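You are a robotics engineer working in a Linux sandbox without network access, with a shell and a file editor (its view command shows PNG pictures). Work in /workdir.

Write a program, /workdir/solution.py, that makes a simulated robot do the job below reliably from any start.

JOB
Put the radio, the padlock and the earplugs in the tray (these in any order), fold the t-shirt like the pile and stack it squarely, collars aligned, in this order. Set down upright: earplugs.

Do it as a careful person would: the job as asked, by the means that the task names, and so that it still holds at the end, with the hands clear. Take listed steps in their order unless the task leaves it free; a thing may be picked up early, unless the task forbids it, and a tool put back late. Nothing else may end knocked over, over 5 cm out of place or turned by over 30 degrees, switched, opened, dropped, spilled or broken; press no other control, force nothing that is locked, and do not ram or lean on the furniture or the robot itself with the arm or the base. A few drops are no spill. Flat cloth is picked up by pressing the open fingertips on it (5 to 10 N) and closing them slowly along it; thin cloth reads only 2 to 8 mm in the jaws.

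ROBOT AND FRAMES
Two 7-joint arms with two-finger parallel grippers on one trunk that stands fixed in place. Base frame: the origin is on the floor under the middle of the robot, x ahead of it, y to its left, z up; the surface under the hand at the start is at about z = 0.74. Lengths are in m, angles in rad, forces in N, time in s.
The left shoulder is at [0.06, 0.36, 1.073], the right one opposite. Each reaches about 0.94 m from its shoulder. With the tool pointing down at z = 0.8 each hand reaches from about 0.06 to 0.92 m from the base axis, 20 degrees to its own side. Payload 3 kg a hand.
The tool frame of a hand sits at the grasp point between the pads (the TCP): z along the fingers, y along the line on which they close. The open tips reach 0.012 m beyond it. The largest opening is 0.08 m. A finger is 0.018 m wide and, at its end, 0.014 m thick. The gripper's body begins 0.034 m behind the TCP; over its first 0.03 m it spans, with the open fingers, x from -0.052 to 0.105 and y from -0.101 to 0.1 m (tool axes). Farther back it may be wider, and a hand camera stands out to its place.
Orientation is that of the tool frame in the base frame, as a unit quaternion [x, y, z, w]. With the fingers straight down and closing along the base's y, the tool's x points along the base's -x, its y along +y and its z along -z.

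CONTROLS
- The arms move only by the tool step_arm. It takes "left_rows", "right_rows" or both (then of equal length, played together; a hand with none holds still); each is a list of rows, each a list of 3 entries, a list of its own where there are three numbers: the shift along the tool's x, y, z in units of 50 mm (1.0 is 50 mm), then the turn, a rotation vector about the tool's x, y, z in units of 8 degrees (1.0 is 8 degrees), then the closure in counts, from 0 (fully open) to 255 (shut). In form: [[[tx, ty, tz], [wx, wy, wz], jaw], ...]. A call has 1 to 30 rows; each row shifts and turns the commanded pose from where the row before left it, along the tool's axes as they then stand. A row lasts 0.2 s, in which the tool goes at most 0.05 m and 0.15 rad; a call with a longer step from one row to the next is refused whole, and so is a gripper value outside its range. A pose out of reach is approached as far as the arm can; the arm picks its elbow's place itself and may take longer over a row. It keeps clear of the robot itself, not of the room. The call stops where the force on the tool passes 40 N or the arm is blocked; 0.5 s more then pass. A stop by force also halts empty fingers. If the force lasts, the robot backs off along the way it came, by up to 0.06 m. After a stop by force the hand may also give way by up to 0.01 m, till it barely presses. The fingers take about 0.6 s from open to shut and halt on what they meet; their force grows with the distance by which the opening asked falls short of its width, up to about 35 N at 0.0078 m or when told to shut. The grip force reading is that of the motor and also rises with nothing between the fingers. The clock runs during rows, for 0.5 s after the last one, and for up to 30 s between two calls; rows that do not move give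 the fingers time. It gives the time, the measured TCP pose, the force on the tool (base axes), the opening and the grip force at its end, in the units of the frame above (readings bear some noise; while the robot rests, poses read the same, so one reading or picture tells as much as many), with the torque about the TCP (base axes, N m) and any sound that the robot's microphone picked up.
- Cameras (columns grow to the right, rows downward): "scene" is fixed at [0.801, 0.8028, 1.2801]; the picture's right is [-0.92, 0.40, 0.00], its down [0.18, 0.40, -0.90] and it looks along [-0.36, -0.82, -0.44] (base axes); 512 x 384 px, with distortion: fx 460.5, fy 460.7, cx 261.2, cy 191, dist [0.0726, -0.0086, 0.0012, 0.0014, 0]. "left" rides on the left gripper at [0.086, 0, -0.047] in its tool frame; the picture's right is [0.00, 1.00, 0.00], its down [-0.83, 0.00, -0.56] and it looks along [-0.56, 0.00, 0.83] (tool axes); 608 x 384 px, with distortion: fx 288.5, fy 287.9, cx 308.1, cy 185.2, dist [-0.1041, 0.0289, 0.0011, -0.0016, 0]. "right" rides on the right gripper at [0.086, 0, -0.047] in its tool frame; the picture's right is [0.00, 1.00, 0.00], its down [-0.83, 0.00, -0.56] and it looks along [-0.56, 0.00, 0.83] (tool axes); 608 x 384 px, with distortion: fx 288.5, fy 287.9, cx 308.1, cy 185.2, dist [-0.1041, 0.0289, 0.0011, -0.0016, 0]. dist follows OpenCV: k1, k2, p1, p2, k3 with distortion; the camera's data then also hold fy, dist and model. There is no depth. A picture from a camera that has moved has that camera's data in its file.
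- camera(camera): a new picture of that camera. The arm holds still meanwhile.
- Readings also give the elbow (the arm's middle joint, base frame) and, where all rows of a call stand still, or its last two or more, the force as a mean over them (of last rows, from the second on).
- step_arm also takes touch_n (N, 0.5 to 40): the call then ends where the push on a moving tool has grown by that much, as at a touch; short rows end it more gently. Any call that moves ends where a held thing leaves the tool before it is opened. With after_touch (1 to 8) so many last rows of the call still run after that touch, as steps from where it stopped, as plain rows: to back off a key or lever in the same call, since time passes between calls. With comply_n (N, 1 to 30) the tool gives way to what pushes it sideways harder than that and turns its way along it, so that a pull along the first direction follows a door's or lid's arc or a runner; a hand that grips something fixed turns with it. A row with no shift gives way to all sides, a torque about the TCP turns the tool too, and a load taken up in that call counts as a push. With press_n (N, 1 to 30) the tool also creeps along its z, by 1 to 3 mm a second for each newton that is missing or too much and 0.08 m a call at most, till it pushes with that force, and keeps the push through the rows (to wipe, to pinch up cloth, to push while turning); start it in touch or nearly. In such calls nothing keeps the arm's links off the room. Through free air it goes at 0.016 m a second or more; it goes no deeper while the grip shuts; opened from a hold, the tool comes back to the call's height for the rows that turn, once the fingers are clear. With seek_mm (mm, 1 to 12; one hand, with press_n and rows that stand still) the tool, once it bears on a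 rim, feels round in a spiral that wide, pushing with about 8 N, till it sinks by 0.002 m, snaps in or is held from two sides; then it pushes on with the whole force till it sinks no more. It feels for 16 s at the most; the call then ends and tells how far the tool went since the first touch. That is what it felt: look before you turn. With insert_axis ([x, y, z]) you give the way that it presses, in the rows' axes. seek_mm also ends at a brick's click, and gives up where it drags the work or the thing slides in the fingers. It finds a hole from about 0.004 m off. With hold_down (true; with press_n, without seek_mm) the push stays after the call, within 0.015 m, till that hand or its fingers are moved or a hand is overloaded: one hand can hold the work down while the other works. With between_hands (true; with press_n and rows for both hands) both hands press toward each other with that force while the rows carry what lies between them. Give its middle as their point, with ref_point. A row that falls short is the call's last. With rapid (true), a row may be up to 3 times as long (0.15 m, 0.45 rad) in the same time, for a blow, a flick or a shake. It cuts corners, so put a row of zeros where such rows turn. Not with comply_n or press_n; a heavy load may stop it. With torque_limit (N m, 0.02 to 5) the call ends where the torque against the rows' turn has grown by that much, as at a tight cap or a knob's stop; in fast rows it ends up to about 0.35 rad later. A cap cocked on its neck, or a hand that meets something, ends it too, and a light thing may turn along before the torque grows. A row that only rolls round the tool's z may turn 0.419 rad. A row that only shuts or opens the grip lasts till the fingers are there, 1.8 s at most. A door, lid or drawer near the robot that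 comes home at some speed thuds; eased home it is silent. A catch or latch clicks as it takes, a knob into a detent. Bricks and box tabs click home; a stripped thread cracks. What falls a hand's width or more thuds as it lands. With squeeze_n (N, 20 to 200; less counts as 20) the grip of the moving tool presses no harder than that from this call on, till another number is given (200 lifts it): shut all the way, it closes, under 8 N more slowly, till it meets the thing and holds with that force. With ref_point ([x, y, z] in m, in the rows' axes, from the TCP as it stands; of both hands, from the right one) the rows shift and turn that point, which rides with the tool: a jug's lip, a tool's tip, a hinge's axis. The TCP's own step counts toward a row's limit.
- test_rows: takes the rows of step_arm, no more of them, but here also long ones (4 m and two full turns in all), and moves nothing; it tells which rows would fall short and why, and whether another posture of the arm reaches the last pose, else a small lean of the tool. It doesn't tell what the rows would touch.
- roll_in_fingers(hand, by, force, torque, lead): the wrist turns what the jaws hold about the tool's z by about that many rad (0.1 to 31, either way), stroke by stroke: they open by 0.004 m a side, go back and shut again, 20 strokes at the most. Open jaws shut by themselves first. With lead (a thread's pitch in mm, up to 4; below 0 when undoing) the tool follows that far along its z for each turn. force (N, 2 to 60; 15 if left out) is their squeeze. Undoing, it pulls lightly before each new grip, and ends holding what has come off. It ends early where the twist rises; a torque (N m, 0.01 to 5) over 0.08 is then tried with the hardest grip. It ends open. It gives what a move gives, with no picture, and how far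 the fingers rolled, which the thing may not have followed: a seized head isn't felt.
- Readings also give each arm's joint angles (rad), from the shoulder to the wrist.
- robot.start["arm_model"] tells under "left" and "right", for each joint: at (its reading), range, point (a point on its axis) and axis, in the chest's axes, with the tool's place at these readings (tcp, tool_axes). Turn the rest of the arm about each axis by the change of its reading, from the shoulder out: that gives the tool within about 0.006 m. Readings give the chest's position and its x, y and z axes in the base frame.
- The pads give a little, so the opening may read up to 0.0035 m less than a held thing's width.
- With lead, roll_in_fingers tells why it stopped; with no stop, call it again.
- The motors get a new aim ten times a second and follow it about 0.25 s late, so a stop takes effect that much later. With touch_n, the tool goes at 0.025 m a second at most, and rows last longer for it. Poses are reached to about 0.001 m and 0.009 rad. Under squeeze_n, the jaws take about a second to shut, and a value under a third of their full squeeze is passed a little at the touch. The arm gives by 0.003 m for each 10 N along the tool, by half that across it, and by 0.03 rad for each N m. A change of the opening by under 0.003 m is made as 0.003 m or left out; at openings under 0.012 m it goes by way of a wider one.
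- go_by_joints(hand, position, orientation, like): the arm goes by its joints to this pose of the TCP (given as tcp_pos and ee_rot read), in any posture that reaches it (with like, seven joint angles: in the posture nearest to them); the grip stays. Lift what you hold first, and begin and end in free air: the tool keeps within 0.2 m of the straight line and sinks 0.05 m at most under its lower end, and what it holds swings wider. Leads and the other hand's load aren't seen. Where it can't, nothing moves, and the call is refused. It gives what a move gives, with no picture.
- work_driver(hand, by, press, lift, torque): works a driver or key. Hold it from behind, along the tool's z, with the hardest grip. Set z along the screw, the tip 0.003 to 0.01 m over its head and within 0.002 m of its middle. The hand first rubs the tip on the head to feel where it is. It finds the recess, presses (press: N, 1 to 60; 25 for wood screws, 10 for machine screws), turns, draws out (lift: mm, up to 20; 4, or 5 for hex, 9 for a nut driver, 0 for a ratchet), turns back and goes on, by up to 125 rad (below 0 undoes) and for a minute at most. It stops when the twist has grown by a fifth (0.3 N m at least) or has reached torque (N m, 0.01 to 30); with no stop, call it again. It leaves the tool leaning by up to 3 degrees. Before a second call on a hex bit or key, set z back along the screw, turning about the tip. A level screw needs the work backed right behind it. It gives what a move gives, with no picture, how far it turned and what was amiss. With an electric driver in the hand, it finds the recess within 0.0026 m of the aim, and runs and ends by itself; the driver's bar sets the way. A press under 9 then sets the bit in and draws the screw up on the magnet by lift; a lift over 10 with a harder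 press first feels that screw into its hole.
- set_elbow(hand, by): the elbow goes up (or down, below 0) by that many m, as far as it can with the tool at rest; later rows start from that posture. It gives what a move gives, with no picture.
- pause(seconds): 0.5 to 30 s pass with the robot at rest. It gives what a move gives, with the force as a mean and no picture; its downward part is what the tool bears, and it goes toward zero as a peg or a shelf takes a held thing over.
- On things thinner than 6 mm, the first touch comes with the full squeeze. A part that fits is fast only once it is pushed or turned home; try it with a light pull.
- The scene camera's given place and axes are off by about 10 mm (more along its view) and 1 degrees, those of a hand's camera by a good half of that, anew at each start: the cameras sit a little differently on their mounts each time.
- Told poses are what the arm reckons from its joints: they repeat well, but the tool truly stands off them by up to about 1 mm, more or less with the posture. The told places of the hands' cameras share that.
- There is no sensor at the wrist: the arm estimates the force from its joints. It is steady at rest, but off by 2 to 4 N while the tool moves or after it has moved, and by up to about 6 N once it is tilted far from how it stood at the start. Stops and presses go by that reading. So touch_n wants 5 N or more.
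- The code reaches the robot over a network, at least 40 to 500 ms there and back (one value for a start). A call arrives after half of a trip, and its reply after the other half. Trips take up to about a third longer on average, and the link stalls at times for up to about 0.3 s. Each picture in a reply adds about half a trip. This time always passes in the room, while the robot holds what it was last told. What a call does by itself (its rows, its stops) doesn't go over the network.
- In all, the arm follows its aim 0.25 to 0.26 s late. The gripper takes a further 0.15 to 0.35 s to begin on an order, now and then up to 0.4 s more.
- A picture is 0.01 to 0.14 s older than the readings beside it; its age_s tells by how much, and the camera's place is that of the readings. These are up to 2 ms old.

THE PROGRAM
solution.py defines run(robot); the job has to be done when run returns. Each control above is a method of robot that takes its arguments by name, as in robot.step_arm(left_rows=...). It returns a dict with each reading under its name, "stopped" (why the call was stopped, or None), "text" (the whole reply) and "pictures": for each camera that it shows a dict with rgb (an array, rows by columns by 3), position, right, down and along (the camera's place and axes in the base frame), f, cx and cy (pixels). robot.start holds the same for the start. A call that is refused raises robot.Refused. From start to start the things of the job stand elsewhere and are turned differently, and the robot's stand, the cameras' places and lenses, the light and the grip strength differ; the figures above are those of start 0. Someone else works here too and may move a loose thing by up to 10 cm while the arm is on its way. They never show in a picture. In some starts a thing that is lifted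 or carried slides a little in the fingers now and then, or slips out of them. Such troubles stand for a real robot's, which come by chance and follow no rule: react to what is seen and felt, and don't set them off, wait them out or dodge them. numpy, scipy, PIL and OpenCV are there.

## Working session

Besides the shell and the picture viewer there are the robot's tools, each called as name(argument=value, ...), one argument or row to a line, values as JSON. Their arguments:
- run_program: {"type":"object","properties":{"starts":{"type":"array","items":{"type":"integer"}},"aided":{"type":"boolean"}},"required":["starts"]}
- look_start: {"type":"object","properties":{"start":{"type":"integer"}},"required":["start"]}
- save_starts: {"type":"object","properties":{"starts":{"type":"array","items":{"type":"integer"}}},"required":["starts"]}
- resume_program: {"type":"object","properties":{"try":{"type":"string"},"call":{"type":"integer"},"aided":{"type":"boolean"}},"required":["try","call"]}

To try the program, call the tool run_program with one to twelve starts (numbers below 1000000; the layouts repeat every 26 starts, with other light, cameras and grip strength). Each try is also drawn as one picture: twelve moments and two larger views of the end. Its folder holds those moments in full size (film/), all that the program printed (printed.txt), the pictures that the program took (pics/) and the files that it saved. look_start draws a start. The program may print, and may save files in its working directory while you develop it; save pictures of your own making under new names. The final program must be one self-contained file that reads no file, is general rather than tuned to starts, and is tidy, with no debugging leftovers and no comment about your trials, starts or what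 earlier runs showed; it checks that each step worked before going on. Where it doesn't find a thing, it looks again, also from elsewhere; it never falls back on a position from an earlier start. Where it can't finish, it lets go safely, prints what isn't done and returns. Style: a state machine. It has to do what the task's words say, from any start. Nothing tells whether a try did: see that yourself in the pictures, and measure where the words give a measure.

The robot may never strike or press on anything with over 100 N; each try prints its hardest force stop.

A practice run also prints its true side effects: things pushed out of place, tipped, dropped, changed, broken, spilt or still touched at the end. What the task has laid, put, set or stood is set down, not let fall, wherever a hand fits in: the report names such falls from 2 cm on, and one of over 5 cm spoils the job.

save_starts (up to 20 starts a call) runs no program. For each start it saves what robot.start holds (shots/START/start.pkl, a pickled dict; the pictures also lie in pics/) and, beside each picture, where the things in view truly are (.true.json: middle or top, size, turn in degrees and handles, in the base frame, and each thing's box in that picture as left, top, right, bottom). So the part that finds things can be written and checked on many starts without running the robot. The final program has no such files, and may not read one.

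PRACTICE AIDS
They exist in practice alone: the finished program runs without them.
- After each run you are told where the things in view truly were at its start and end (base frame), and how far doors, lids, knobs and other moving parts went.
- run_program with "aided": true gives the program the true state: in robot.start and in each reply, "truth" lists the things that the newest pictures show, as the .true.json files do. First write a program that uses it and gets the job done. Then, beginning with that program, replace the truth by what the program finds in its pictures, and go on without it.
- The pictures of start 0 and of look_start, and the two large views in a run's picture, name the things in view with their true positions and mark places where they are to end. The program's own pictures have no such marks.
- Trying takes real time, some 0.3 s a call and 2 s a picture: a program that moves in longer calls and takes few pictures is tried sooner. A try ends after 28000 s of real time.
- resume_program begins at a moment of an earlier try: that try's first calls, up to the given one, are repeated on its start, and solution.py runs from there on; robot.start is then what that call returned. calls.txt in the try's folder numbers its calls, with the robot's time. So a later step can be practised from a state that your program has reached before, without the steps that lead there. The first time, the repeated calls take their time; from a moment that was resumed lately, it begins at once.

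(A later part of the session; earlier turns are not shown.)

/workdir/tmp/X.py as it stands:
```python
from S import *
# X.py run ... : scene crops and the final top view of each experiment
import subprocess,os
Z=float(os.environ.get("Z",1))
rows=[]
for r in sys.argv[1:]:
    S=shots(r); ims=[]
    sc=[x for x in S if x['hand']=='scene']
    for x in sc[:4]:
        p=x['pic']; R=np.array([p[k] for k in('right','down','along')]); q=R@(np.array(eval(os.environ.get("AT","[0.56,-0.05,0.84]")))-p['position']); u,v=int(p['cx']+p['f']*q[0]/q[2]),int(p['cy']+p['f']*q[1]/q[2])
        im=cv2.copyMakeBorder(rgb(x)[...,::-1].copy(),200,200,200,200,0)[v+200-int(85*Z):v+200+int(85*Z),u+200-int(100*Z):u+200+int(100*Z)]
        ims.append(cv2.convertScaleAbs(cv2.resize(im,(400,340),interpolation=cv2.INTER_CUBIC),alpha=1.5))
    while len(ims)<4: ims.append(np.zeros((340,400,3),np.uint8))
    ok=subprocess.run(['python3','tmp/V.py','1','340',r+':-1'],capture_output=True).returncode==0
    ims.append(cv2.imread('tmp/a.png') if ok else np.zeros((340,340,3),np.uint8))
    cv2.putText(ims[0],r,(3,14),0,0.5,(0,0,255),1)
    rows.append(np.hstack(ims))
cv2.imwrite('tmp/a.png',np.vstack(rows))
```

```bash
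cd /workdir && export PYTHONPATH=$PYTHONPATH:tmp; for r in 028 029; do grep -v " look " runs/${r}_start1/log.txt | cut -c1-220; done; AT="[0.66,0.3,0.9]" Z=1.9 python3 tmp/X.py $(for r in 028 029; do [ -f runs/${r}_start1/shots.pkl ] && echo ${r}_start1; done)
```

```text
STATE xhang after #153 cpu 0.7
{'lead': (-1, 0), 'deep': 0.033, 'open': 0.04, 'over': 0.025, 'slack': 0.03, 'tilt': 0.4}
  #154 [267.1|200] step n=1  l:[ 0.522 -0.029  1.1  ] g80.1 F[-3.  1. -0.] 
STATE xhang after #153 cpu 0.5
{'lead': (-1, 1), 'deep': 0.033, 'open': 0.04, 'over': 0.025, 'slack': 0.03, 'tilt': 0.4}
  #154 [266.3|2] step n=1  l:[ 0.521 -0.029  1.1  ] g80.1 F[-2.  1. -0.] 
yaw 1.0268535312501932 -3.4743069051578352 goal [0.546 0.416] 0.30718978509610806
  #156 [268.5|6] step n=6 {'rapid': True} l:[ 0.661 -0.11   0.8  ] g40.0 F[0. 2. 0.] 
  #157 [269.5|12] step n=2  l:[ 0.66  -0.11   0.764] g40.0 F[-1.  2.  2.] 
  #158 [272.8|51] step n=11 {'press_n': 8} l:[ 0.644 -0.1    0.761] g4.2 F[-0.  2.  7.] 
  #159 [276.1|106] step n=14  l:[0.434 0.031 1.109] g3.9 F[ 0.  1. -0.] 
  #160 [279.8|137] step n=15 {'rapid': True} l:[0.761 0.158 1.124] g3.4 F[-1.  0. -1.] 
   SHIRT hang [[0.798, 0.181, 0.146], [0.732, 0.15, 0.007], [0.77, 0.141, 0.002], [0.764, 0.194, 0.264], [0.79, 0.174, 0.138]] open 0.11 top 1.12 c [0.765, 0.154] PILE [([0.644, 0.3], -94.0), ([0.661, 0.297], -100.0)]
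  #162 [281.9|156] step n=7  l:[0.683 0.25  1.026] g3.4 F[-1.  1. -0.] 
  #164 [285.4|195] step n=14  l:[0.545 0.416 0.814] g3.4 F[0. 1. 1.] 
  #166 [287.1|209] step n=3  l:[0.545 0.416 0.818] g39.5 F[-1.  1.  0.] 
  #167 [289.1|213] step n=7  l:[0.544 0.416 0.94 ] g39.5 F[-0.  0.  0.] 
  #168 [291.3|215] go_b n= {'hand': 'left'} l:[0.66  0.311 1.12 ] g39.5 F[0. 1. 0.] r:[ 0.42 -0.4   1.08] g29.7 F[ 0.  1. -0.] 
   SHIRT end [[0.725, 0.287, 0.055], [0.704, 0.144, 0.005], [0.754, 0.142, 0.004], [0.638, 0.346, 0.057], [0.737, 0.275, 0.061]] open 0.28 top 0.833 c [0.65, 0.282] PILE [([0.644, 0.3], -94.0), ([0.661, 0.297], -100.0)]
{'name': 'blue t-shirt', 'centre': [0.65, 0.282, 0.795], 'corners': [[0.54, 0.415, 0.794], [0.6, 0.123, 0.752], [0.77, 0.143, 0.759], [0.71, 0.359, 0.816]], 'top_z': 0.833, 'own_corners': [[0.725, 0.287, 0.795], [0.704, 
```

View /workdir/tmp/a.png

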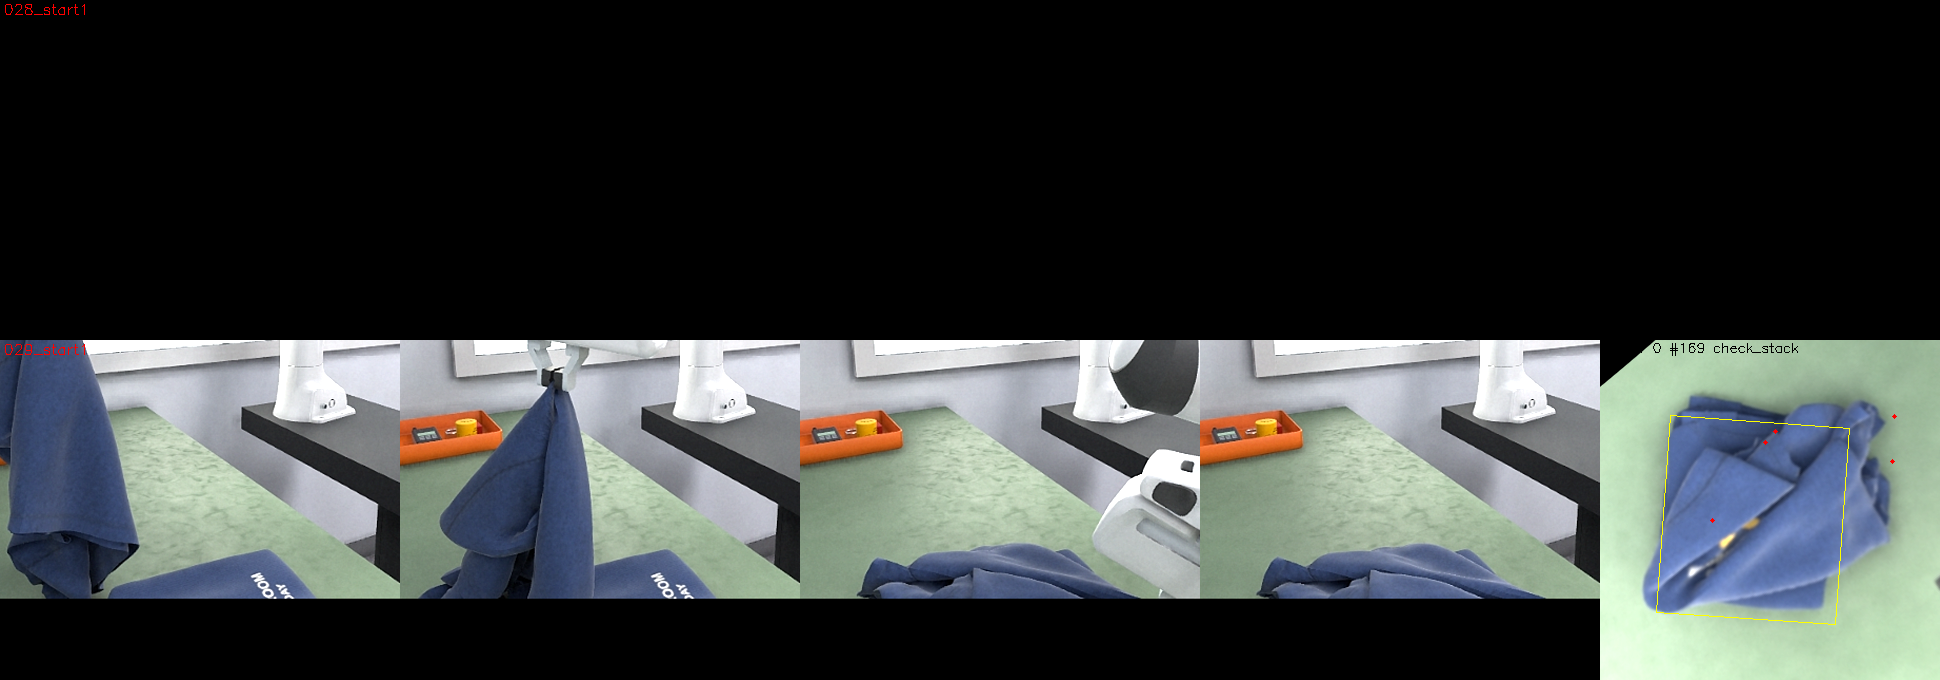

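```bash
cd /workdir; wc -l src/*.py dev/*.py; cat src/a_head.py src/b_view.py src/c_arm.py
```

```text
   130 src/a_head.py
   235 src/b_view.py
   263 src/c_arm.py
   248 src/d_scene.py
   120 src/e_items.py
   114 src/f_shirt.py
    87 src/g_cloth.py
   274 src/j_job.py
   334 src/k_shirt.py
     4 src/z_run.py
    80 dev/aid.py
   114 dev/base.py
    36 dev/cam.py
    83 dev/dbg.py
    28 dev/e1.py
    16 dev/e2.py
    77 dev/e3.py
    23 dev/t.py
    16 dev/watch.py
    11 dev/x1.py
   174 dev/x2.py
   192 dev/x3.py
   178 dev/x4.py
    66 dev/x5.py
    21 dev/x6.py
    20 dev/x7.py
    72 dev/x8.py
    32 dev/x9.py
  3048 total
"""Put the radio, padlock and earplugs in the tray, then fold the t-shirt and stack it on the pile."""
import itertools
import math
import time
from collections import Counter

import cv2
import numpy as np
from scipy import ndimage
from scipy.optimize import least_squares, minimize
from scipy.spatial.transform import Rotation

HANDS = ("left", "right")
OTHER = {"left": "right", "right": "left"}
SIDE = {"left": 1.0, "right": -1.0}
TABLE_Z = 0.74
UP = np.array([0.0, 0.0, 1.0])
FINGERS_DOWN = np.diag([-1.0, 1.0, -1.0])
QUARTER = math.pi / 2


class Trouble(Exception):
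    """A step could not be carried out."""


# ---------------------------------------------------------------- geometry

def turn(vector):
    """Rotation matrix of a rotation vector."""
    x, y, z = vector
    angle = math.sqrt(x * x + y * y + z * z)
    if angle < 1e-15:
        return np.eye(3)
    k = np.array([[0.0, -z, y], [z, 0.0, -x], [-y, x, 0.0]]) / angle
    return np.eye(3) + math.sin(angle) * k + (1 - math.cos(angle)) * (k @ k)


def turn_vector(matrix):
    return Rotation.from_matrix(matrix).as_rotvec()


def wrap(angle, period=2 * math.pi):
    return (angle + period / 2) % period - period / 2


def heading(angle):
    return np.array([math.cos(angle), math.sin(angle)])


def angle_of(v):
    return math.atan2(v[1], v[0])


def unit(v):
    return np.asarray(v, float) / max(np.linalg.norm(v), 1e-9)


def left_of(v):
    return np.array([-v[1], v[0]])


def at(xy, height):
    """The point over xy at a height above the table."""
    return np.array([xy[0], xy[1], TABLE_Z + height])


def pose(xy, height, yaw=0.0, pitch=0.0, roll=0.0):
    """Fingers down, the camera looking along yaw; pitch swings the fingers the way it looks, roll to its left."""
    return np.array([xy[0], xy[1], TABLE_Z + height, yaw, pitch, roll])


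def aimed(xy, height, yaw, pitch):
    """The pose from which the hand's camera has a place on the table in the middle of its picture."""
    ahead = -0.086 * math.cos(pitch) - 0.047 * math.sin(pitch)
    ahead += (height + 0.047 * math.cos(pitch) - 0.086 * math.sin(pitch)) * math.tan(pitch + 0.54)
    return pose(xy - ahead * heading(yaw), height, yaw, pitch)


def raised(p, height):
    """The same pose at another height above the table."""
    return np.r_[p[:2], TABLE_Z + height, p[3:]]


def tool_axes(p):
    return turn((0, 0, p[3])) @ turn((p[5], -p[4], 0)) @ FINGERS_DOWN


def rectangle(centre, angle, half):
    along = heading(angle)
    return np.array([centre + i * half[0] * along + j * half[1] * left_of(along)
                     for i, j in ((1, 1), (-1, 1), (-1, -1), (1, -1))])


def disk(radius):
    r = max(1, int(round(radius)))
    return cv2.getStructuringElement(cv2.MORPH_ELLIPSE, (2 * r + 1, 2 * r + 1))


def opened(mask, radius):
    return cv2.morphologyEx(mask.astype(np.uint8), cv2.MORPH_OPEN, disk(radius)) > 0


def closed(mask, radius):
    return cv2.morphologyEx(mask.astype(np.uint8), cv2.MORPH_CLOSE, disk(radius)) > 0


def grown(mask, radius):
    return cv2.distanceTransform((~mask).astype(np.uint8), cv2.DIST_L2, 5) <= radius + 0.01


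def shrunk(mask, radius):
    return ~grown(~mask, radius)


def filled(mask):
    outlines, _ = cv2.findContours(mask.astype(np.uint8), cv2.RETR_EXTERNAL, cv2.CHAIN_APPROX_SIMPLE)
    return cv2.drawContours(np.zeros(mask.shape, np.uint8), outlines, -1, 1, cv2.FILLED) > 0


def hull(mask):
    outline = cv2.convexHull(cv2.findNonZero(mask.astype(np.uint8)))
    return cv2.fillConvexPoly(np.zeros(mask.shape, np.uint8), outline, 1) > 0


def blobs(mask, least=1):
    """The connected parts of a mask with at least so many pixels, largest first."""
    count, labels, stats, _ = cv2.connectedComponentsWithStats(mask.astype(np.uint8))
    order = sorted(range(1, count), key=lambda i: -stats[i, cv2.CC_STAT_AREA])
    return [labels == i for i in order if stats[i, cv2.CC_STAT_AREA] >= least]


# ---------------------------------------------------------------- pictures

class Grid:
    """A top view of a patch of table: rows run along x, columns along y."""

    def __init__(self, low, high, step):
        self.low, self.step = np.array(low, float), step
        xs, ys = (np.arange(low[i], high[i], step) for i in (0, 1))
        self.xy = np.stack(np.meshgrid(xs, ys, indexing="ij"), -1)
        self.shape = self.xy.shape[:2]

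    @classmethod
    def around(cls, centre, half, step):
        return cls(np.asarray(centre) - half, np.asarray(centre) + half, step)

    def cell(self, xy):
        return (np.asarray(xy) - self.low) / self.step

    def read(self, field, xy, outside=0.0):
        cells = np.moveaxis(self.cell(xy).reshape(-1, 2), -1, 0)
        values = ndimage.map_coordinates(field.astype(np.float32, copy=False), cells, order=1, cval=outside)
        return values.reshape(np.shape(xy)[:-1])

    def area(self, mask):
        return float(mask.sum()) * self.step ** 2

    def fill(self, polygon):
        mask = np.zeros(self.shape, np.uint8)
        cv2.fillPoly(mask, [np.round(self.cell(polygon)[:, ::-1] * 16).astype(np.int32)], 1, shift=4)
        return mask > 0

    def outline(self, mask):
        """The outer contour of a blob, anticlockwise, as table coordinates."""
        found, _ = cv2.findContours(mask.astype(np.uint8), cv2.RETR_EXTERNAL, cv2.CHAIN_APPROX_NONE)
        points = self.low + max(found, key=len)[:, 0, ::-1] * self.step
        return points if cv2.contourArea(points.astype(np.float32), True) > 0 else points[::-1]

    def depth(self, mask):
        """Signed distance to the mask's border, positive inside."""
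        inside = cv2.distanceTransform(mask.astype(np.uint8), cv2.DIST_L2, 5)
        outside = cv2.distanceTransform((~mask).astype(np.uint8), cv2.DIST_L2, 5)
        return np.clip(np.where(mask, inside - 0.5, 0.5 - outside) * self.step, -2, 2).astype(np.float32)


class View:
    """A hand camera's picture with its lens model and its colours relative to the table's green."""

    def __init__(self, picture, hand, gap=0.08, green=None):
        self.hand = hand
        self.rgb = np.ascontiguousarray(picture["rgb"])
        u, _, vt = np.linalg.svd(np.array([picture[k] for k in ("right", "down", "along")], float).T)
        self.told = np.array(picture["position"], float), u @ vt
        self.mount(np.zeros(6))
        self.lens = np.array([[picture["f"], 0, picture["cx"]],
                              [0, picture.get("fy", picture["f"]), picture["cy"]], [0, 0, 1.0]])
        self.dist = np.array(picture.get("dist", np.zeros(5)), float)
        self.clear = ~self.fingers(gap)
        self.colour = self.log_colour(self.rgb)
        self.green = self.table_colour(green)

    def mount(self, error):
        """Apply the shift and turn by which the camera sits off its told place."""
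        self.position = self.told[0] + self.told[1] @ error[:3]
        self.axes = self.told[1] @ turn(error[3:])

    def fingers(self, gap):
        mask = np.zeros(self.rgb.shape[:2], np.uint8)
        mount = np.array([[0, -0.827, -0.562], [1, 0, 0], [0, -0.562, 0.827]])
        for side in (-1, 1):
            corners = [(x, side * (gap / 2 + y), z) for x in (-0.017, 0.017)
                       for y, z in ((-0.007, 0.018), (0.022, 0.018), (-0.007, -0.015), (0.02, -0.04), (0.047, -0.04))]
            rays = (np.array(corners) - (0.086, 0, -0.047)) @ mount
            cv2.fillConvexPoly(mask, cv2.convexHull(self.pixels(rays).astype(np.int32)), 1)
        return mask > 0

    @staticmethod
    def log_colour(rgb):
        """Red over green, blue over green and brightness, all as logarithms."""
        log = np.log(cv2.GaussianBlur(rgb.astype(np.float32), (0, 0), 0.8) + 4)
        return np.stack([log[..., 0] - log[..., 1], log[..., 2] - log[..., 1], log.mean(-1)], -1)

    def hide(self, points):
        """Mark what lies behind the body that these points span as not seen."""
        pixels = self.project(points)
        pixels = pixels[pixels[:, 0] != -1000].astype(np.int32)
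        if len(pixels) > 2:
            self.clear &= cv2.fillConvexPoly(np.zeros(self.clear.shape, np.uint8), cv2.convexHull(pixels), 1) == 0

    def hide_ball(self, centre, radius):
        sight = unit(centre - self.position)
        side = unit(np.cross(sight, self.axes[:, 1]))
        self.hide([centre + radius * turn(a * sight) @ side for a in np.arange(12) * math.pi / 6])

    def table_colour(self, fallback):
        red, blue = self.colour[..., 0], self.colour[..., 1]
        guess = self.clear & (red < -0.06) & (red > -0.4) & (blue < -0.06) & (blue > -0.45)
        if guess.sum() < 4000:
            return np.array([-0.16, -0.18, 4.5]) if fallback is None else fallback
        return np.median(self.colour[guess], 0)

    def pixels(self, rays):
        depth = np.maximum(rays[..., 2], 1e-3)
        x, y = rays[..., 0] / depth, rays[..., 1] / depth
        r2 = np.minimum(x * x + y * y, 3.0)
        k1, k2, p1, p2, k3 = self.dist
        gain = 1 + r2 * (k1 + r2 * (k2 + r2 * k3))
        u = x * gain + 2 * p1 * x * y + p2 * (r2 + 2 * x * x)
        v = y * gain + p1 * (r2 + 2 * y * y) + 2 * p2 * x * y
        return np.stack([u * self.lens[0, 0] + self.lens[0, 2], v * self.lens[1, 1] + self.lens[1, 2]], -1)

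    def project(self, points):
        rays = (np.asarray(points, float) - self.position) @ self.axes
        pixels = self.pixels(rays)
        pixels[rays[..., 2] < 0.4 * np.linalg.norm(rays, axis=-1)] = -1000
        return pixels

    def top(self, grid, height=0.0, within=True):
        """The picture as seen from above, as if everything lay at one height."""
        return Top(self, grid, height, within)


class Top:
    """A view laid onto a grid, with masks of the colours that matter."""

    def __init__(self, view, grid, height, within):
        self.view, self.grid, self.height = view, grid, height
        points = np.dstack([grid.xy, np.full(grid.shape, TABLE_Z + height)])
        pixels = view.project(points).astype(np.float32)
        self.seen = (cv2.remap(view.clear.astype(np.float32), pixels, None, cv2.INTER_LINEAR) > 0.99) & within
        colour = cv2.remap(view.colour, pixels, None, cv2.INTER_LINEAR) - view.green.astype(np.float32)
        self.redness, self.blueness, self.light = np.moveaxis(colour, -1, 0)

    @property
    def table(self):
        return self.seen & (np.abs(self.redness) < 0.085) & (np.abs(self.blueness) < 0.11)

    @property
    def blue(self):
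        return self.seen & (self.blueness - self.redness > 0.27) & (self.blueness > 0.25)

    @property
    def orange(self):
        return self.seen & (self.redness > 0.55) & (self.blueness < -0.2)

    @property
    def red(self):
        return self.seen & (self.redness > 0.48) & (self.blueness > -0.05)

    @property
    def yellow(self):
        return self.seen & (self.redness > 0.17) & (self.redness < 0.55) & (self.blueness < -0.3)

    @property
    def grey(self):
        return (self.seen & (self.blueness > 0.1) & (self.redness > 0.04) & (self.redness < 0.4)
                & (self.blueness - self.redness < 0.22))


def radio_mask(top):
    """Dull grey blobs, made whole across the display, which is as green as the table."""
    step = top.grid.step
    plain = top.seen & ~top.table & ~grown(top.blue | top.yellow | top.seen & (top.redness > 0.45), 2)
    mask = np.zeros_like(plain)
    for part in blobs(closed(opened(closed(plain, 0.002 / step), 0.006 / step), 0.019 / step), 0.001 / step ** 2):
        if np.median(top.light[part]) < 0.15 and top.grey[part].mean() > 0.4:
            mask |= hull(part) if top.grid.area(part) < 0.009 else part
    return mask


def padlock_mask(top):
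    """Red with what it encloses; in the tray, whose glow reddens other things, only strong red counts."""
    red = top.red & ((top.redness > 0.75) | ~grown(opened(top.orange, 2), 0.02 / top.grid.step))
    return filled(closed(red, 0.013 / top.grid.step))


def earplugs_mask(top):
    return filled(closed(top.yellow, 0.004 / top.grid.step))


def tray_mask(top):
    return filled(closed(top.orange, 0.004 / top.grid.step))


def table_pattern(top):
    """The faint mottling of the bare table, and where it can be seen."""
    bare = shrunk(closed(top.table, 1), 5)
    weight = bare.astype(np.float32)

    def mean(sigma):
        return cv2.GaussianBlur(top.light * weight, (0, 0), sigma) / (cv2.GaussianBlur(weight, (0, 0), sigma) + 1e-4)

    fine = mean(1.0) - 2 * mean(5.0) + mean(7.0)
    return np.clip(fine, -0.015, 0.015) * weight, bare


def calibrate(views, grid):
    """Find how each hand's camera sits off its told place, by matching the table's mottling between views."""
    patterns = [table_pattern(v.top(grid)) for v in views]
    size, slack, matches = 32, 9, []
    for (i, (first, first_ok)), (j, (second, second_ok)) in itertools.combinations(enumerate(patterns), 2):
        both = first_ok & second_ok
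        for r in range(slack, grid.shape[0] - size - slack, size // 2):
            for c in range(slack, grid.shape[1] - size - slack, size // 2):
                if both[r:r + size, c:c + size].mean() < 0.7:
                    continue
                score = cv2.matchTemplate(second[r - slack:r + size + slack, c - slack:c + size + slack],
                                          first[r:r + size, c:c + size], cv2.TM_CCOEFF_NORMED)
                a, b = np.unravel_index(score.argmax(), score.shape)
                if score[a, b] < 0.4 or not (0 < a < 2 * slack and 0 < b < 2 * slack):
                    continue
                peak = [(lo - hi) / (2 * (lo + hi - 2 * score[a, b]) - 1e-9)
                        for lo, hi in ((score[a - 1, b], score[a + 1, b]), (score[a, b - 1], score[a, b + 1]))]
                here = grid.xy[r, c] + (size - 1) / 2 * grid.step
                matches.append((i, j, *here, *(here + (np.array([a, b]) - slack + peak) * grid.step), score[a, b]))
    if len(matches) < 12:
        return {h: np.zeros(6) for h in HANDS}
    matches = np.array(matches)
    pairs = matches[:, :2].astype(int)
    spots = np.dstack([matches[:, 2:6].reshape(-1, 2, 2), np.full(pairs.shape, TABLE_Z)])
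    origins, frames = np.array([v.position for v in views]), np.array([v.axes for v in views])
    rays = np.einsum("nka,nkab->nkb", spots - origins[pairs], frames[pairs])
    spread = np.tile([0.004] * 3 + [0.008] * 3, 2)

    def misfit(x):
        error = dict(zip(HANDS, (x * spread).reshape(2, 6)))
        origin = np.array([v.told[0] + v.told[1] @ error[v.hand][:3] for v in views])[pairs]
        way = np.einsum("nkab,nkb->nka", np.array([v.told[1] @ turn(error[v.hand][3:]) for v in views])[pairs], rays)
        hits = origin[..., :2] + way[..., :2] * ((TABLE_Z - origin[..., 2]) / way[..., 2])[..., None]
        gap = (hits[:, 0] - hits[:, 1]) / 0.0015
        return np.r_[(gap * matches[:, 6:] / (1 + (gap ** 2).sum(1, keepdims=True)) ** 0.3).ravel(), 0.7 * x]

    x = least_squares(misfit, np.zeros(12), loss="soft_l1").x
    return dict(zip(HANDS, (x * spread).reshape(2, 6)))



# ---------------------------------------------------------------- arms

class Arm:
    """One arm's kinematics, to foresee whether it reaches a pose and where its links will pass."""

    SPAN = 0.692
    HAND_BALLS = np.array([(x, y, -0.05, 0.017) for x in (-0.017, 0.017) for y in (-0.086, 0.086)]
                          + [(0, y, -0.08, 0.032) for y in (-0.07, 0.07)]
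                          + [(0.088, 0, -0.055, 0.022), (-0.032, 0, -0.058, 0.024), (0.05, 0, -0.125, 0.04),
                             (0, 0, -0.14, 0.055), (0, 0, -0.207, 0.062), (0, 0, -0.255, 0.05)])

    def __init__(self, model, chest, chest_axes):
        chest, chest_axes = np.array(chest), np.array(chest_axes)
        self.zero, self.limits = np.array(model["at"]), np.array(model["range"])
        self.points = chest + np.array(model["point"]) @ chest_axes
        self.axes = np.array([unit(a) for a in np.array(model["axis"]) @ chest_axes])
        self.tcp = chest + np.array(model["tcp"]) @ chest_axes
        self.tool = (np.array(model["tool_axes"]) @ chest_axes).T
        self.shoulder = self.points[1]
        self.cross = np.array([np.cross(np.eye(3), a) for a in self.axes])

    def forward(self, joints):
        """The TCP, the tool's axes, and a point on and the direction of each joint's axis."""
        angles = (joints - self.zero)[:, None, None]
        turns = np.eye(3) + np.sin(angles) * self.cross + (1 - np.cos(angles)) * (self.cross @ self.cross)
        rotation, shift = np.eye(3), np.zeros(3)
        points, axes = np.empty((7, 3)), np.empty((7, 3))
        for i in range(7):
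            points[i], axes[i] = rotation @ self.points[i] + shift, rotation @ self.axes[i]
            rotation = rotation @ turns[i]
            shift = points[i] - rotation @ self.points[i]
        return rotation @ self.tcp + shift, rotation @ self.tool, points, axes

    def advance(self, joints, goal, free=np.ones(7), rounds=5):
        """The joints after the least motion of the free ones to a pose, and the arm's balls there; or None."""
        axes_wanted = tool_axes(goal)
        for _ in range(rounds):
            tcp, tool, points, axes = self.forward(joints)
            spin = axes_wanted @ tool.T
            error = np.r_[goal[:3] - tcp, 0.5 * (spin - spin.T)[[2, 0, 1], [1, 2, 0]]]
            if np.abs(error).max() < 0.002:
                inside = (joints > self.limits[:, 0] - 0.005) & (joints < self.limits[:, 1] + 0.005)
                return (joints, self.balls(tcp, tool, points, axes)) if inside.all() else None
            jacobian = np.r_[np.cross(axes, tcp - points).T, axes.T] * free
            step = jacobian.T @ np.linalg.solve(jacobian @ jacobian.T + 1e-4 * np.eye(6), error)
            joints = joints + step * min(1.0, 0.5 / np.abs(step).max())
        return None

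    def posture(self, goal, twist=0.0):
        """Joints for a pose with the elbow up, twisted to the left by so much; or None."""
        bearing = angle_of(goal[:2] - self.shoulder[:2])
        seed = np.array([bearing + twist, 0.3, -twist, 1.9, 0.0, 0.9, goal[3] - bearing])
        seed[[0, 2, 6]] *= np.sign(self.axes[[0, 2, 6], 2])
        reached = self.advance(seed, goal, np.array([1, 1, 0, 1, 1, 1, 1]), 20)
        return reached and reached[0]

    def balls(self, tcp, tool, points, axes):
        """Balls (x, y, z, radius) that wrap the hand, the forearm and the elbow."""
        elbow, wrist = points[3], points[5]
        links = [(*elbow - 0.04 * axes[3], 0.07), (*elbow + 0.04 * axes[3], 0.07), (*(2 * elbow + wrist) / 3, 0.075),
                 (*wrist, 0.065), (*wrist - 0.075 * axes[5], 0.056), (*(elbow + 2 * wrist) / 3 - 0.07 * axes[5], 0.05)]
        return np.r_[np.c_[tcp + self.HAND_BALLS[:, :3] @ tool.T, self.HAND_BALLS[:, 3]], links]

    def wrist(self, places, p):
        """Where the wrist's centre and its bulge would be with the TCP at these places, turned like pose p."""
        along = tool_axes(p)[:, 2]
        flange = places - 0.207 * along
        back = self.shoulder - flange
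        back -= (back @ along)[..., None] * along
        back /= np.linalg.norm(back, axis=-1, keepdims=True)
        return flange + 0.088 * back, flange + 0.088 * back + 0.075 * back @ np.cross(np.eye(3), along)

    def span(self, p):
        """How far the wrist's centre is from the shoulder in a pose."""
        return np.linalg.norm(self.wrist(p[:3], p)[0] - self.shoulder)

    def fits(self, places, p, walls):
        """A quick guess at whether the arm has reach and room with its TCP at these places."""
        centre, bulge = self.wrist(places, p)
        roomy = [bulge[..., :2] @ normal - offset > 0.065 for normal, offset in walls]
        return np.all(roomy + [np.linalg.norm(centre - self.shoulder, axis=-1) < self.SPAN], 0)

    def leaned(self, p):
        """The pose with the fingers swung outward by as little as brings it within reach."""
        if self.span(p) <= self.SPAN:
            return p
        outward = np.r_[0, 0, 0, 0, heading(angle_of(p[:2] - self.shoulder[:2]) - p[3])]
        low, high = 0.0, 1.25
        for _ in range(9):
            middle = (low + high) / 2
            low, high = (low, middle) if self.span(p + middle * outward) <= self.SPAN else (middle, high)
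        return p + high * outward

    def lean(self, p):
        """By how much the fingers have to swing outward to reach a pose."""
        return np.linalg.norm(self.leaned(p) - p)

    def yaws(self, xy, yaw, period=2 * math.pi):
        """All yaws equal to this one up to the period that the last joint can take over xy."""
        bearing = angle_of(np.asarray(xy) - self.shoulder[:2])
        low, high = np.sort(self.limits[6] * self.axes[6, 2] / abs(self.axes[6, 2])) + bearing
        first = low + 0.1 + (yaw - low - 0.1) % period
        return list(np.arange(first, high - 0.1, period))


class Body:
    """Both arms: their readings, their moves and their cameras."""

    def __init__(self, robot):
        self.robot, self.reply = robot, robot.start
        start = robot.start
        self.arms = {h: Arm(start["arm_model"][h], start["chest position"], start["chest axes"]) for h in HANDS}
        self.jaws = {h: self.counts(self.gap(h)) for h in HANDS}
        self.mounts = {h: np.zeros(6) for h in HANDS}
        self.greens = dict.fromkeys(HANDS)
        self.walls = []

    @staticmethod
    def counts(opening):
        return int(np.clip(round(255 * (1 - opening / 0.08)), 0, 255))

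    def gap(self, hand):
        return self.reply[hand + "_finger_gap"]

    def joints(self, hand):
        return np.array(self.reply[hand + "_joint angles"], float)

    def axes(self, hand):
        return Rotation.from_quat(self.reply[hand + "_ee_rot"]).as_matrix()

    def pose(self, hand):
        axes = self.axes(hand)
        lean = unit(axes[:2, 2]) * math.acos(np.clip(-axes[2, 2], -1, 1))
        yaw = angle_of((turn((lean[1], -lean[0], 0)).T @ axes @ FINGERS_DOWN)[:, 0])
        arm = self.arms[hand]
        rough = (angle_of(self.reply[hand + "_tcp_pos"][:2] - arm.shoulder[:2])
                 + self.joints(hand)[6] * np.sign(arm.axes[6, 2]))
        yaw = rough + wrap(yaw - rough)
        return np.r_[self.reply[hand + "_tcp_pos"], yaw, lean @ heading(yaw), lean @ left_of(heading(yaw))]

    def balls(self, hand):
        """Balls round the arm as it stands, with one for the fingers."""
        arm = self.arms[hand]
        return np.r_[arm.balls(*arm.forward(self.joints(hand))), [(*self.pose(hand)[:3], 0.02 + self.gap(hand) / 2)]]

    def view(self, picture, hand):
        view = View(picture, hand, self.gap(hand), self.greens[hand])
        view.mount(self.mounts[hand])
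        for ball in self.balls(OTHER[hand]):
            view.hide_ball(ball[:3], ball[3] + 0.015)
        self.greens[hand] = view.green
        return view

    def look(self, hand):
        return self.view(self.robot.camera(camera=hand)["pictures"][hand], hand)

    def sample(self, paths, shift, spin, lean=True, starts=None):
        """Cut the hands' paths, which have equally many waypoints, into common steps no longer than given."""
        hands = list(paths)
        corners = np.array([[(starts or {}).get(h, self.pose(h)), *paths[h]] for h in hands]).swapaxes(0, 1)

        def cost(a, b):
            gap = b - a
            return max(np.linalg.norm(gap[:, :3], axis=1).max() / shift, np.linalg.norm(gap[:, 3:], axis=1).max() / spin)

        def fitted(poses):
            return np.array([self.arms[h].leaned(p) for h, p in zip(hands, poses)]) if lean else poses

        steps, last = [], corners[0]
        for goal in corners[1:]:
            first, goal = last, fitted(goal)
            count = max(1, math.ceil(cost(first, goal) - 1e-6))
            for share in np.arange(1, count + 1) / count:
                here = fitted(first + (goal - first) * share)
                parts = max(1, math.ceil(cost(last, here) - 1e-6))
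                steps += [last + (here - last) * i / parts for i in range(1, parts + 1)]
                last = here
        return {h: [s[i] for s in steps] for i, h in enumerate(hands)}

    def foresee(self, hand, path, start=None, lean=True, solids=()):
        """The least room left to walls and solids along a path, and the pose and joints at its end."""
        first, joints = start or (self.pose(hand), self.joints(hand))
        steps = self.sample({hand: path}, 0.05, 0.25, lean, {hand: first})[hand]
        rooms = []
        for step in [first] + steps:
            reached = self.arms[hand].advance(joints, step)
            if reached is None:
                return -1.0, None
            joints, balls = reached
            rooms.append(self.room(balls, solids))
        return self.least(rooms), (steps[-1], joints)

    @staticmethod
    def least(rooms):
        """The least of these rooms, but for a first stretch on which the arm only gets out of a tight place."""
        first = next((i for i in range(1, len(rooms)) if rooms[i] < rooms[i - 1] - 0.001), len(rooms) - 1)
        return min(rooms[first:])

    def room(self, balls, solids):
        """The least room between balls and the table, the walls with what may hang on them, and solids."""
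        bottoms = balls[:, 2] - balls[:, 3] - TABLE_Z
        trim = np.where(balls[:, 2] + balls[:, 3] > TABLE_Z + 0.11, 0.018, -0.008)
        return min([bottoms.min() + 0.003]
                   + [(balls[:, :2] @ normal - offset - balls[:, 3] - trim).min() for normal, offset in self.walls]
                   + [np.maximum(s.distance(balls[:, :2]) - balls[:, 3], bottoms - s.height + 0.007).min() for s in solids])

    def posture(self, hand, goal, twist, solids):
        """Joints for a pose in which the arm is clear of walls and solids; or None."""
        arm = self.arms[hand]
        joints = arm.posture(goal, twist)
        return None if joints is None or self.room(arm.balls(*arm.forward(joints)), solids) < 0.01 else joints

    def play(self, steps, jaws, **options):
        """Send the steps as rows; tell whether the hands got to the last one."""
        count = len(next(iter(steps.values())))
        for first in range(0, count, 30):
            rows = {}
            for hand, poses in steps.items():
                place, axes = self.pose(hand)[:3], self.axes(hand)
                rows[hand + "_rows"] = []
                for p, jaw in zip(poses[first:first + 30], jaws[hand][first:]):
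                    shift, spin = axes.T @ (p[:3] - place), turn_vector(axes.T @ tool_axes(p))
                    rows[hand + "_rows"].append([(shift / 0.05).tolist(), (spin / math.radians(8)).tolist(), int(jaw)])
                    place, axes, self.jaws[hand] = p[:3], tool_axes(p), int(jaw)
            self.reply = self.robot.step_arm(**rows, **options)
            ends = {h: poses[:first + 30][-1] for h, poses in steps.items()}
            if self.reply["stopped"] or any(np.linalg.norm(self.pose(h)[:3] - p[:3]) > 0.007
                                            or abs(self.pose(h)[3] - p[3]) > 0.06 for h, p in ends.items()):
                return False
        return True

    def move(self, paths, speed=0.22, spin=0.68, opening=None, lean=True, **options):
        """Move the hands along their waypoints together; tell whether they arrived."""
        steps = self.sample(paths, 0.2 * speed, 0.2 * spin, lean)
        if speed > 0.22 or spin > 0.68:
            options["rapid"] = True
        jaws = {h: [self.jaws[h] if opening is None else self.counts(opening)] * len(steps[h]) for h in steps}
        return self.play(steps, jaws, **options)

    def travel(self, paths, **options):
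        """A move through free air, which has to arrive."""
        if not self.move(paths, **options):
            raise Trouble(f"the arm did not get there ({self.reply['stopped'] or 'out of reach'})")

    def swing_room(self, hand, joints, solids=()):
        """The least room on the way to these joints when all of them turn evenly."""
        arm, first = self.arms[hand], self.joints(hand)
        way = np.linspace(first, joints, 3 + int(np.abs(joints - first).max() / 0.25))
        return self.least([self.room(arm.balls(*arm.forward(q)), solids) for q in way])

    def swing(self, hand, goal, joints):
        """Go to a pose by the joints, in the posture given."""
        self.reply = self.robot.go_by_joints(hand=hand, position=goal[:3].tolist(), like=joints.tolist(),
                                             orientation=Rotation.from_matrix(tool_axes(goal)).as_quat().tolist())
        if self.reply["stopped"] or np.linalg.norm(self.pose(hand)[:3] - goal[:3]) > 0.01:
            raise Trouble(f"the arm did not get there ({self.reply['stopped']})")

    def grip(self, openings, rows=1, **options):
        self.jaws.update({h: self.counts(width) for h, width in openings.items()})
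        still = {h + "_rows": [[[0, 0, 0], [0, 0, 0], self.jaws[h]]] * rows for h in openings}
        self.reply = self.robot.step_arm(**still, **options)
```

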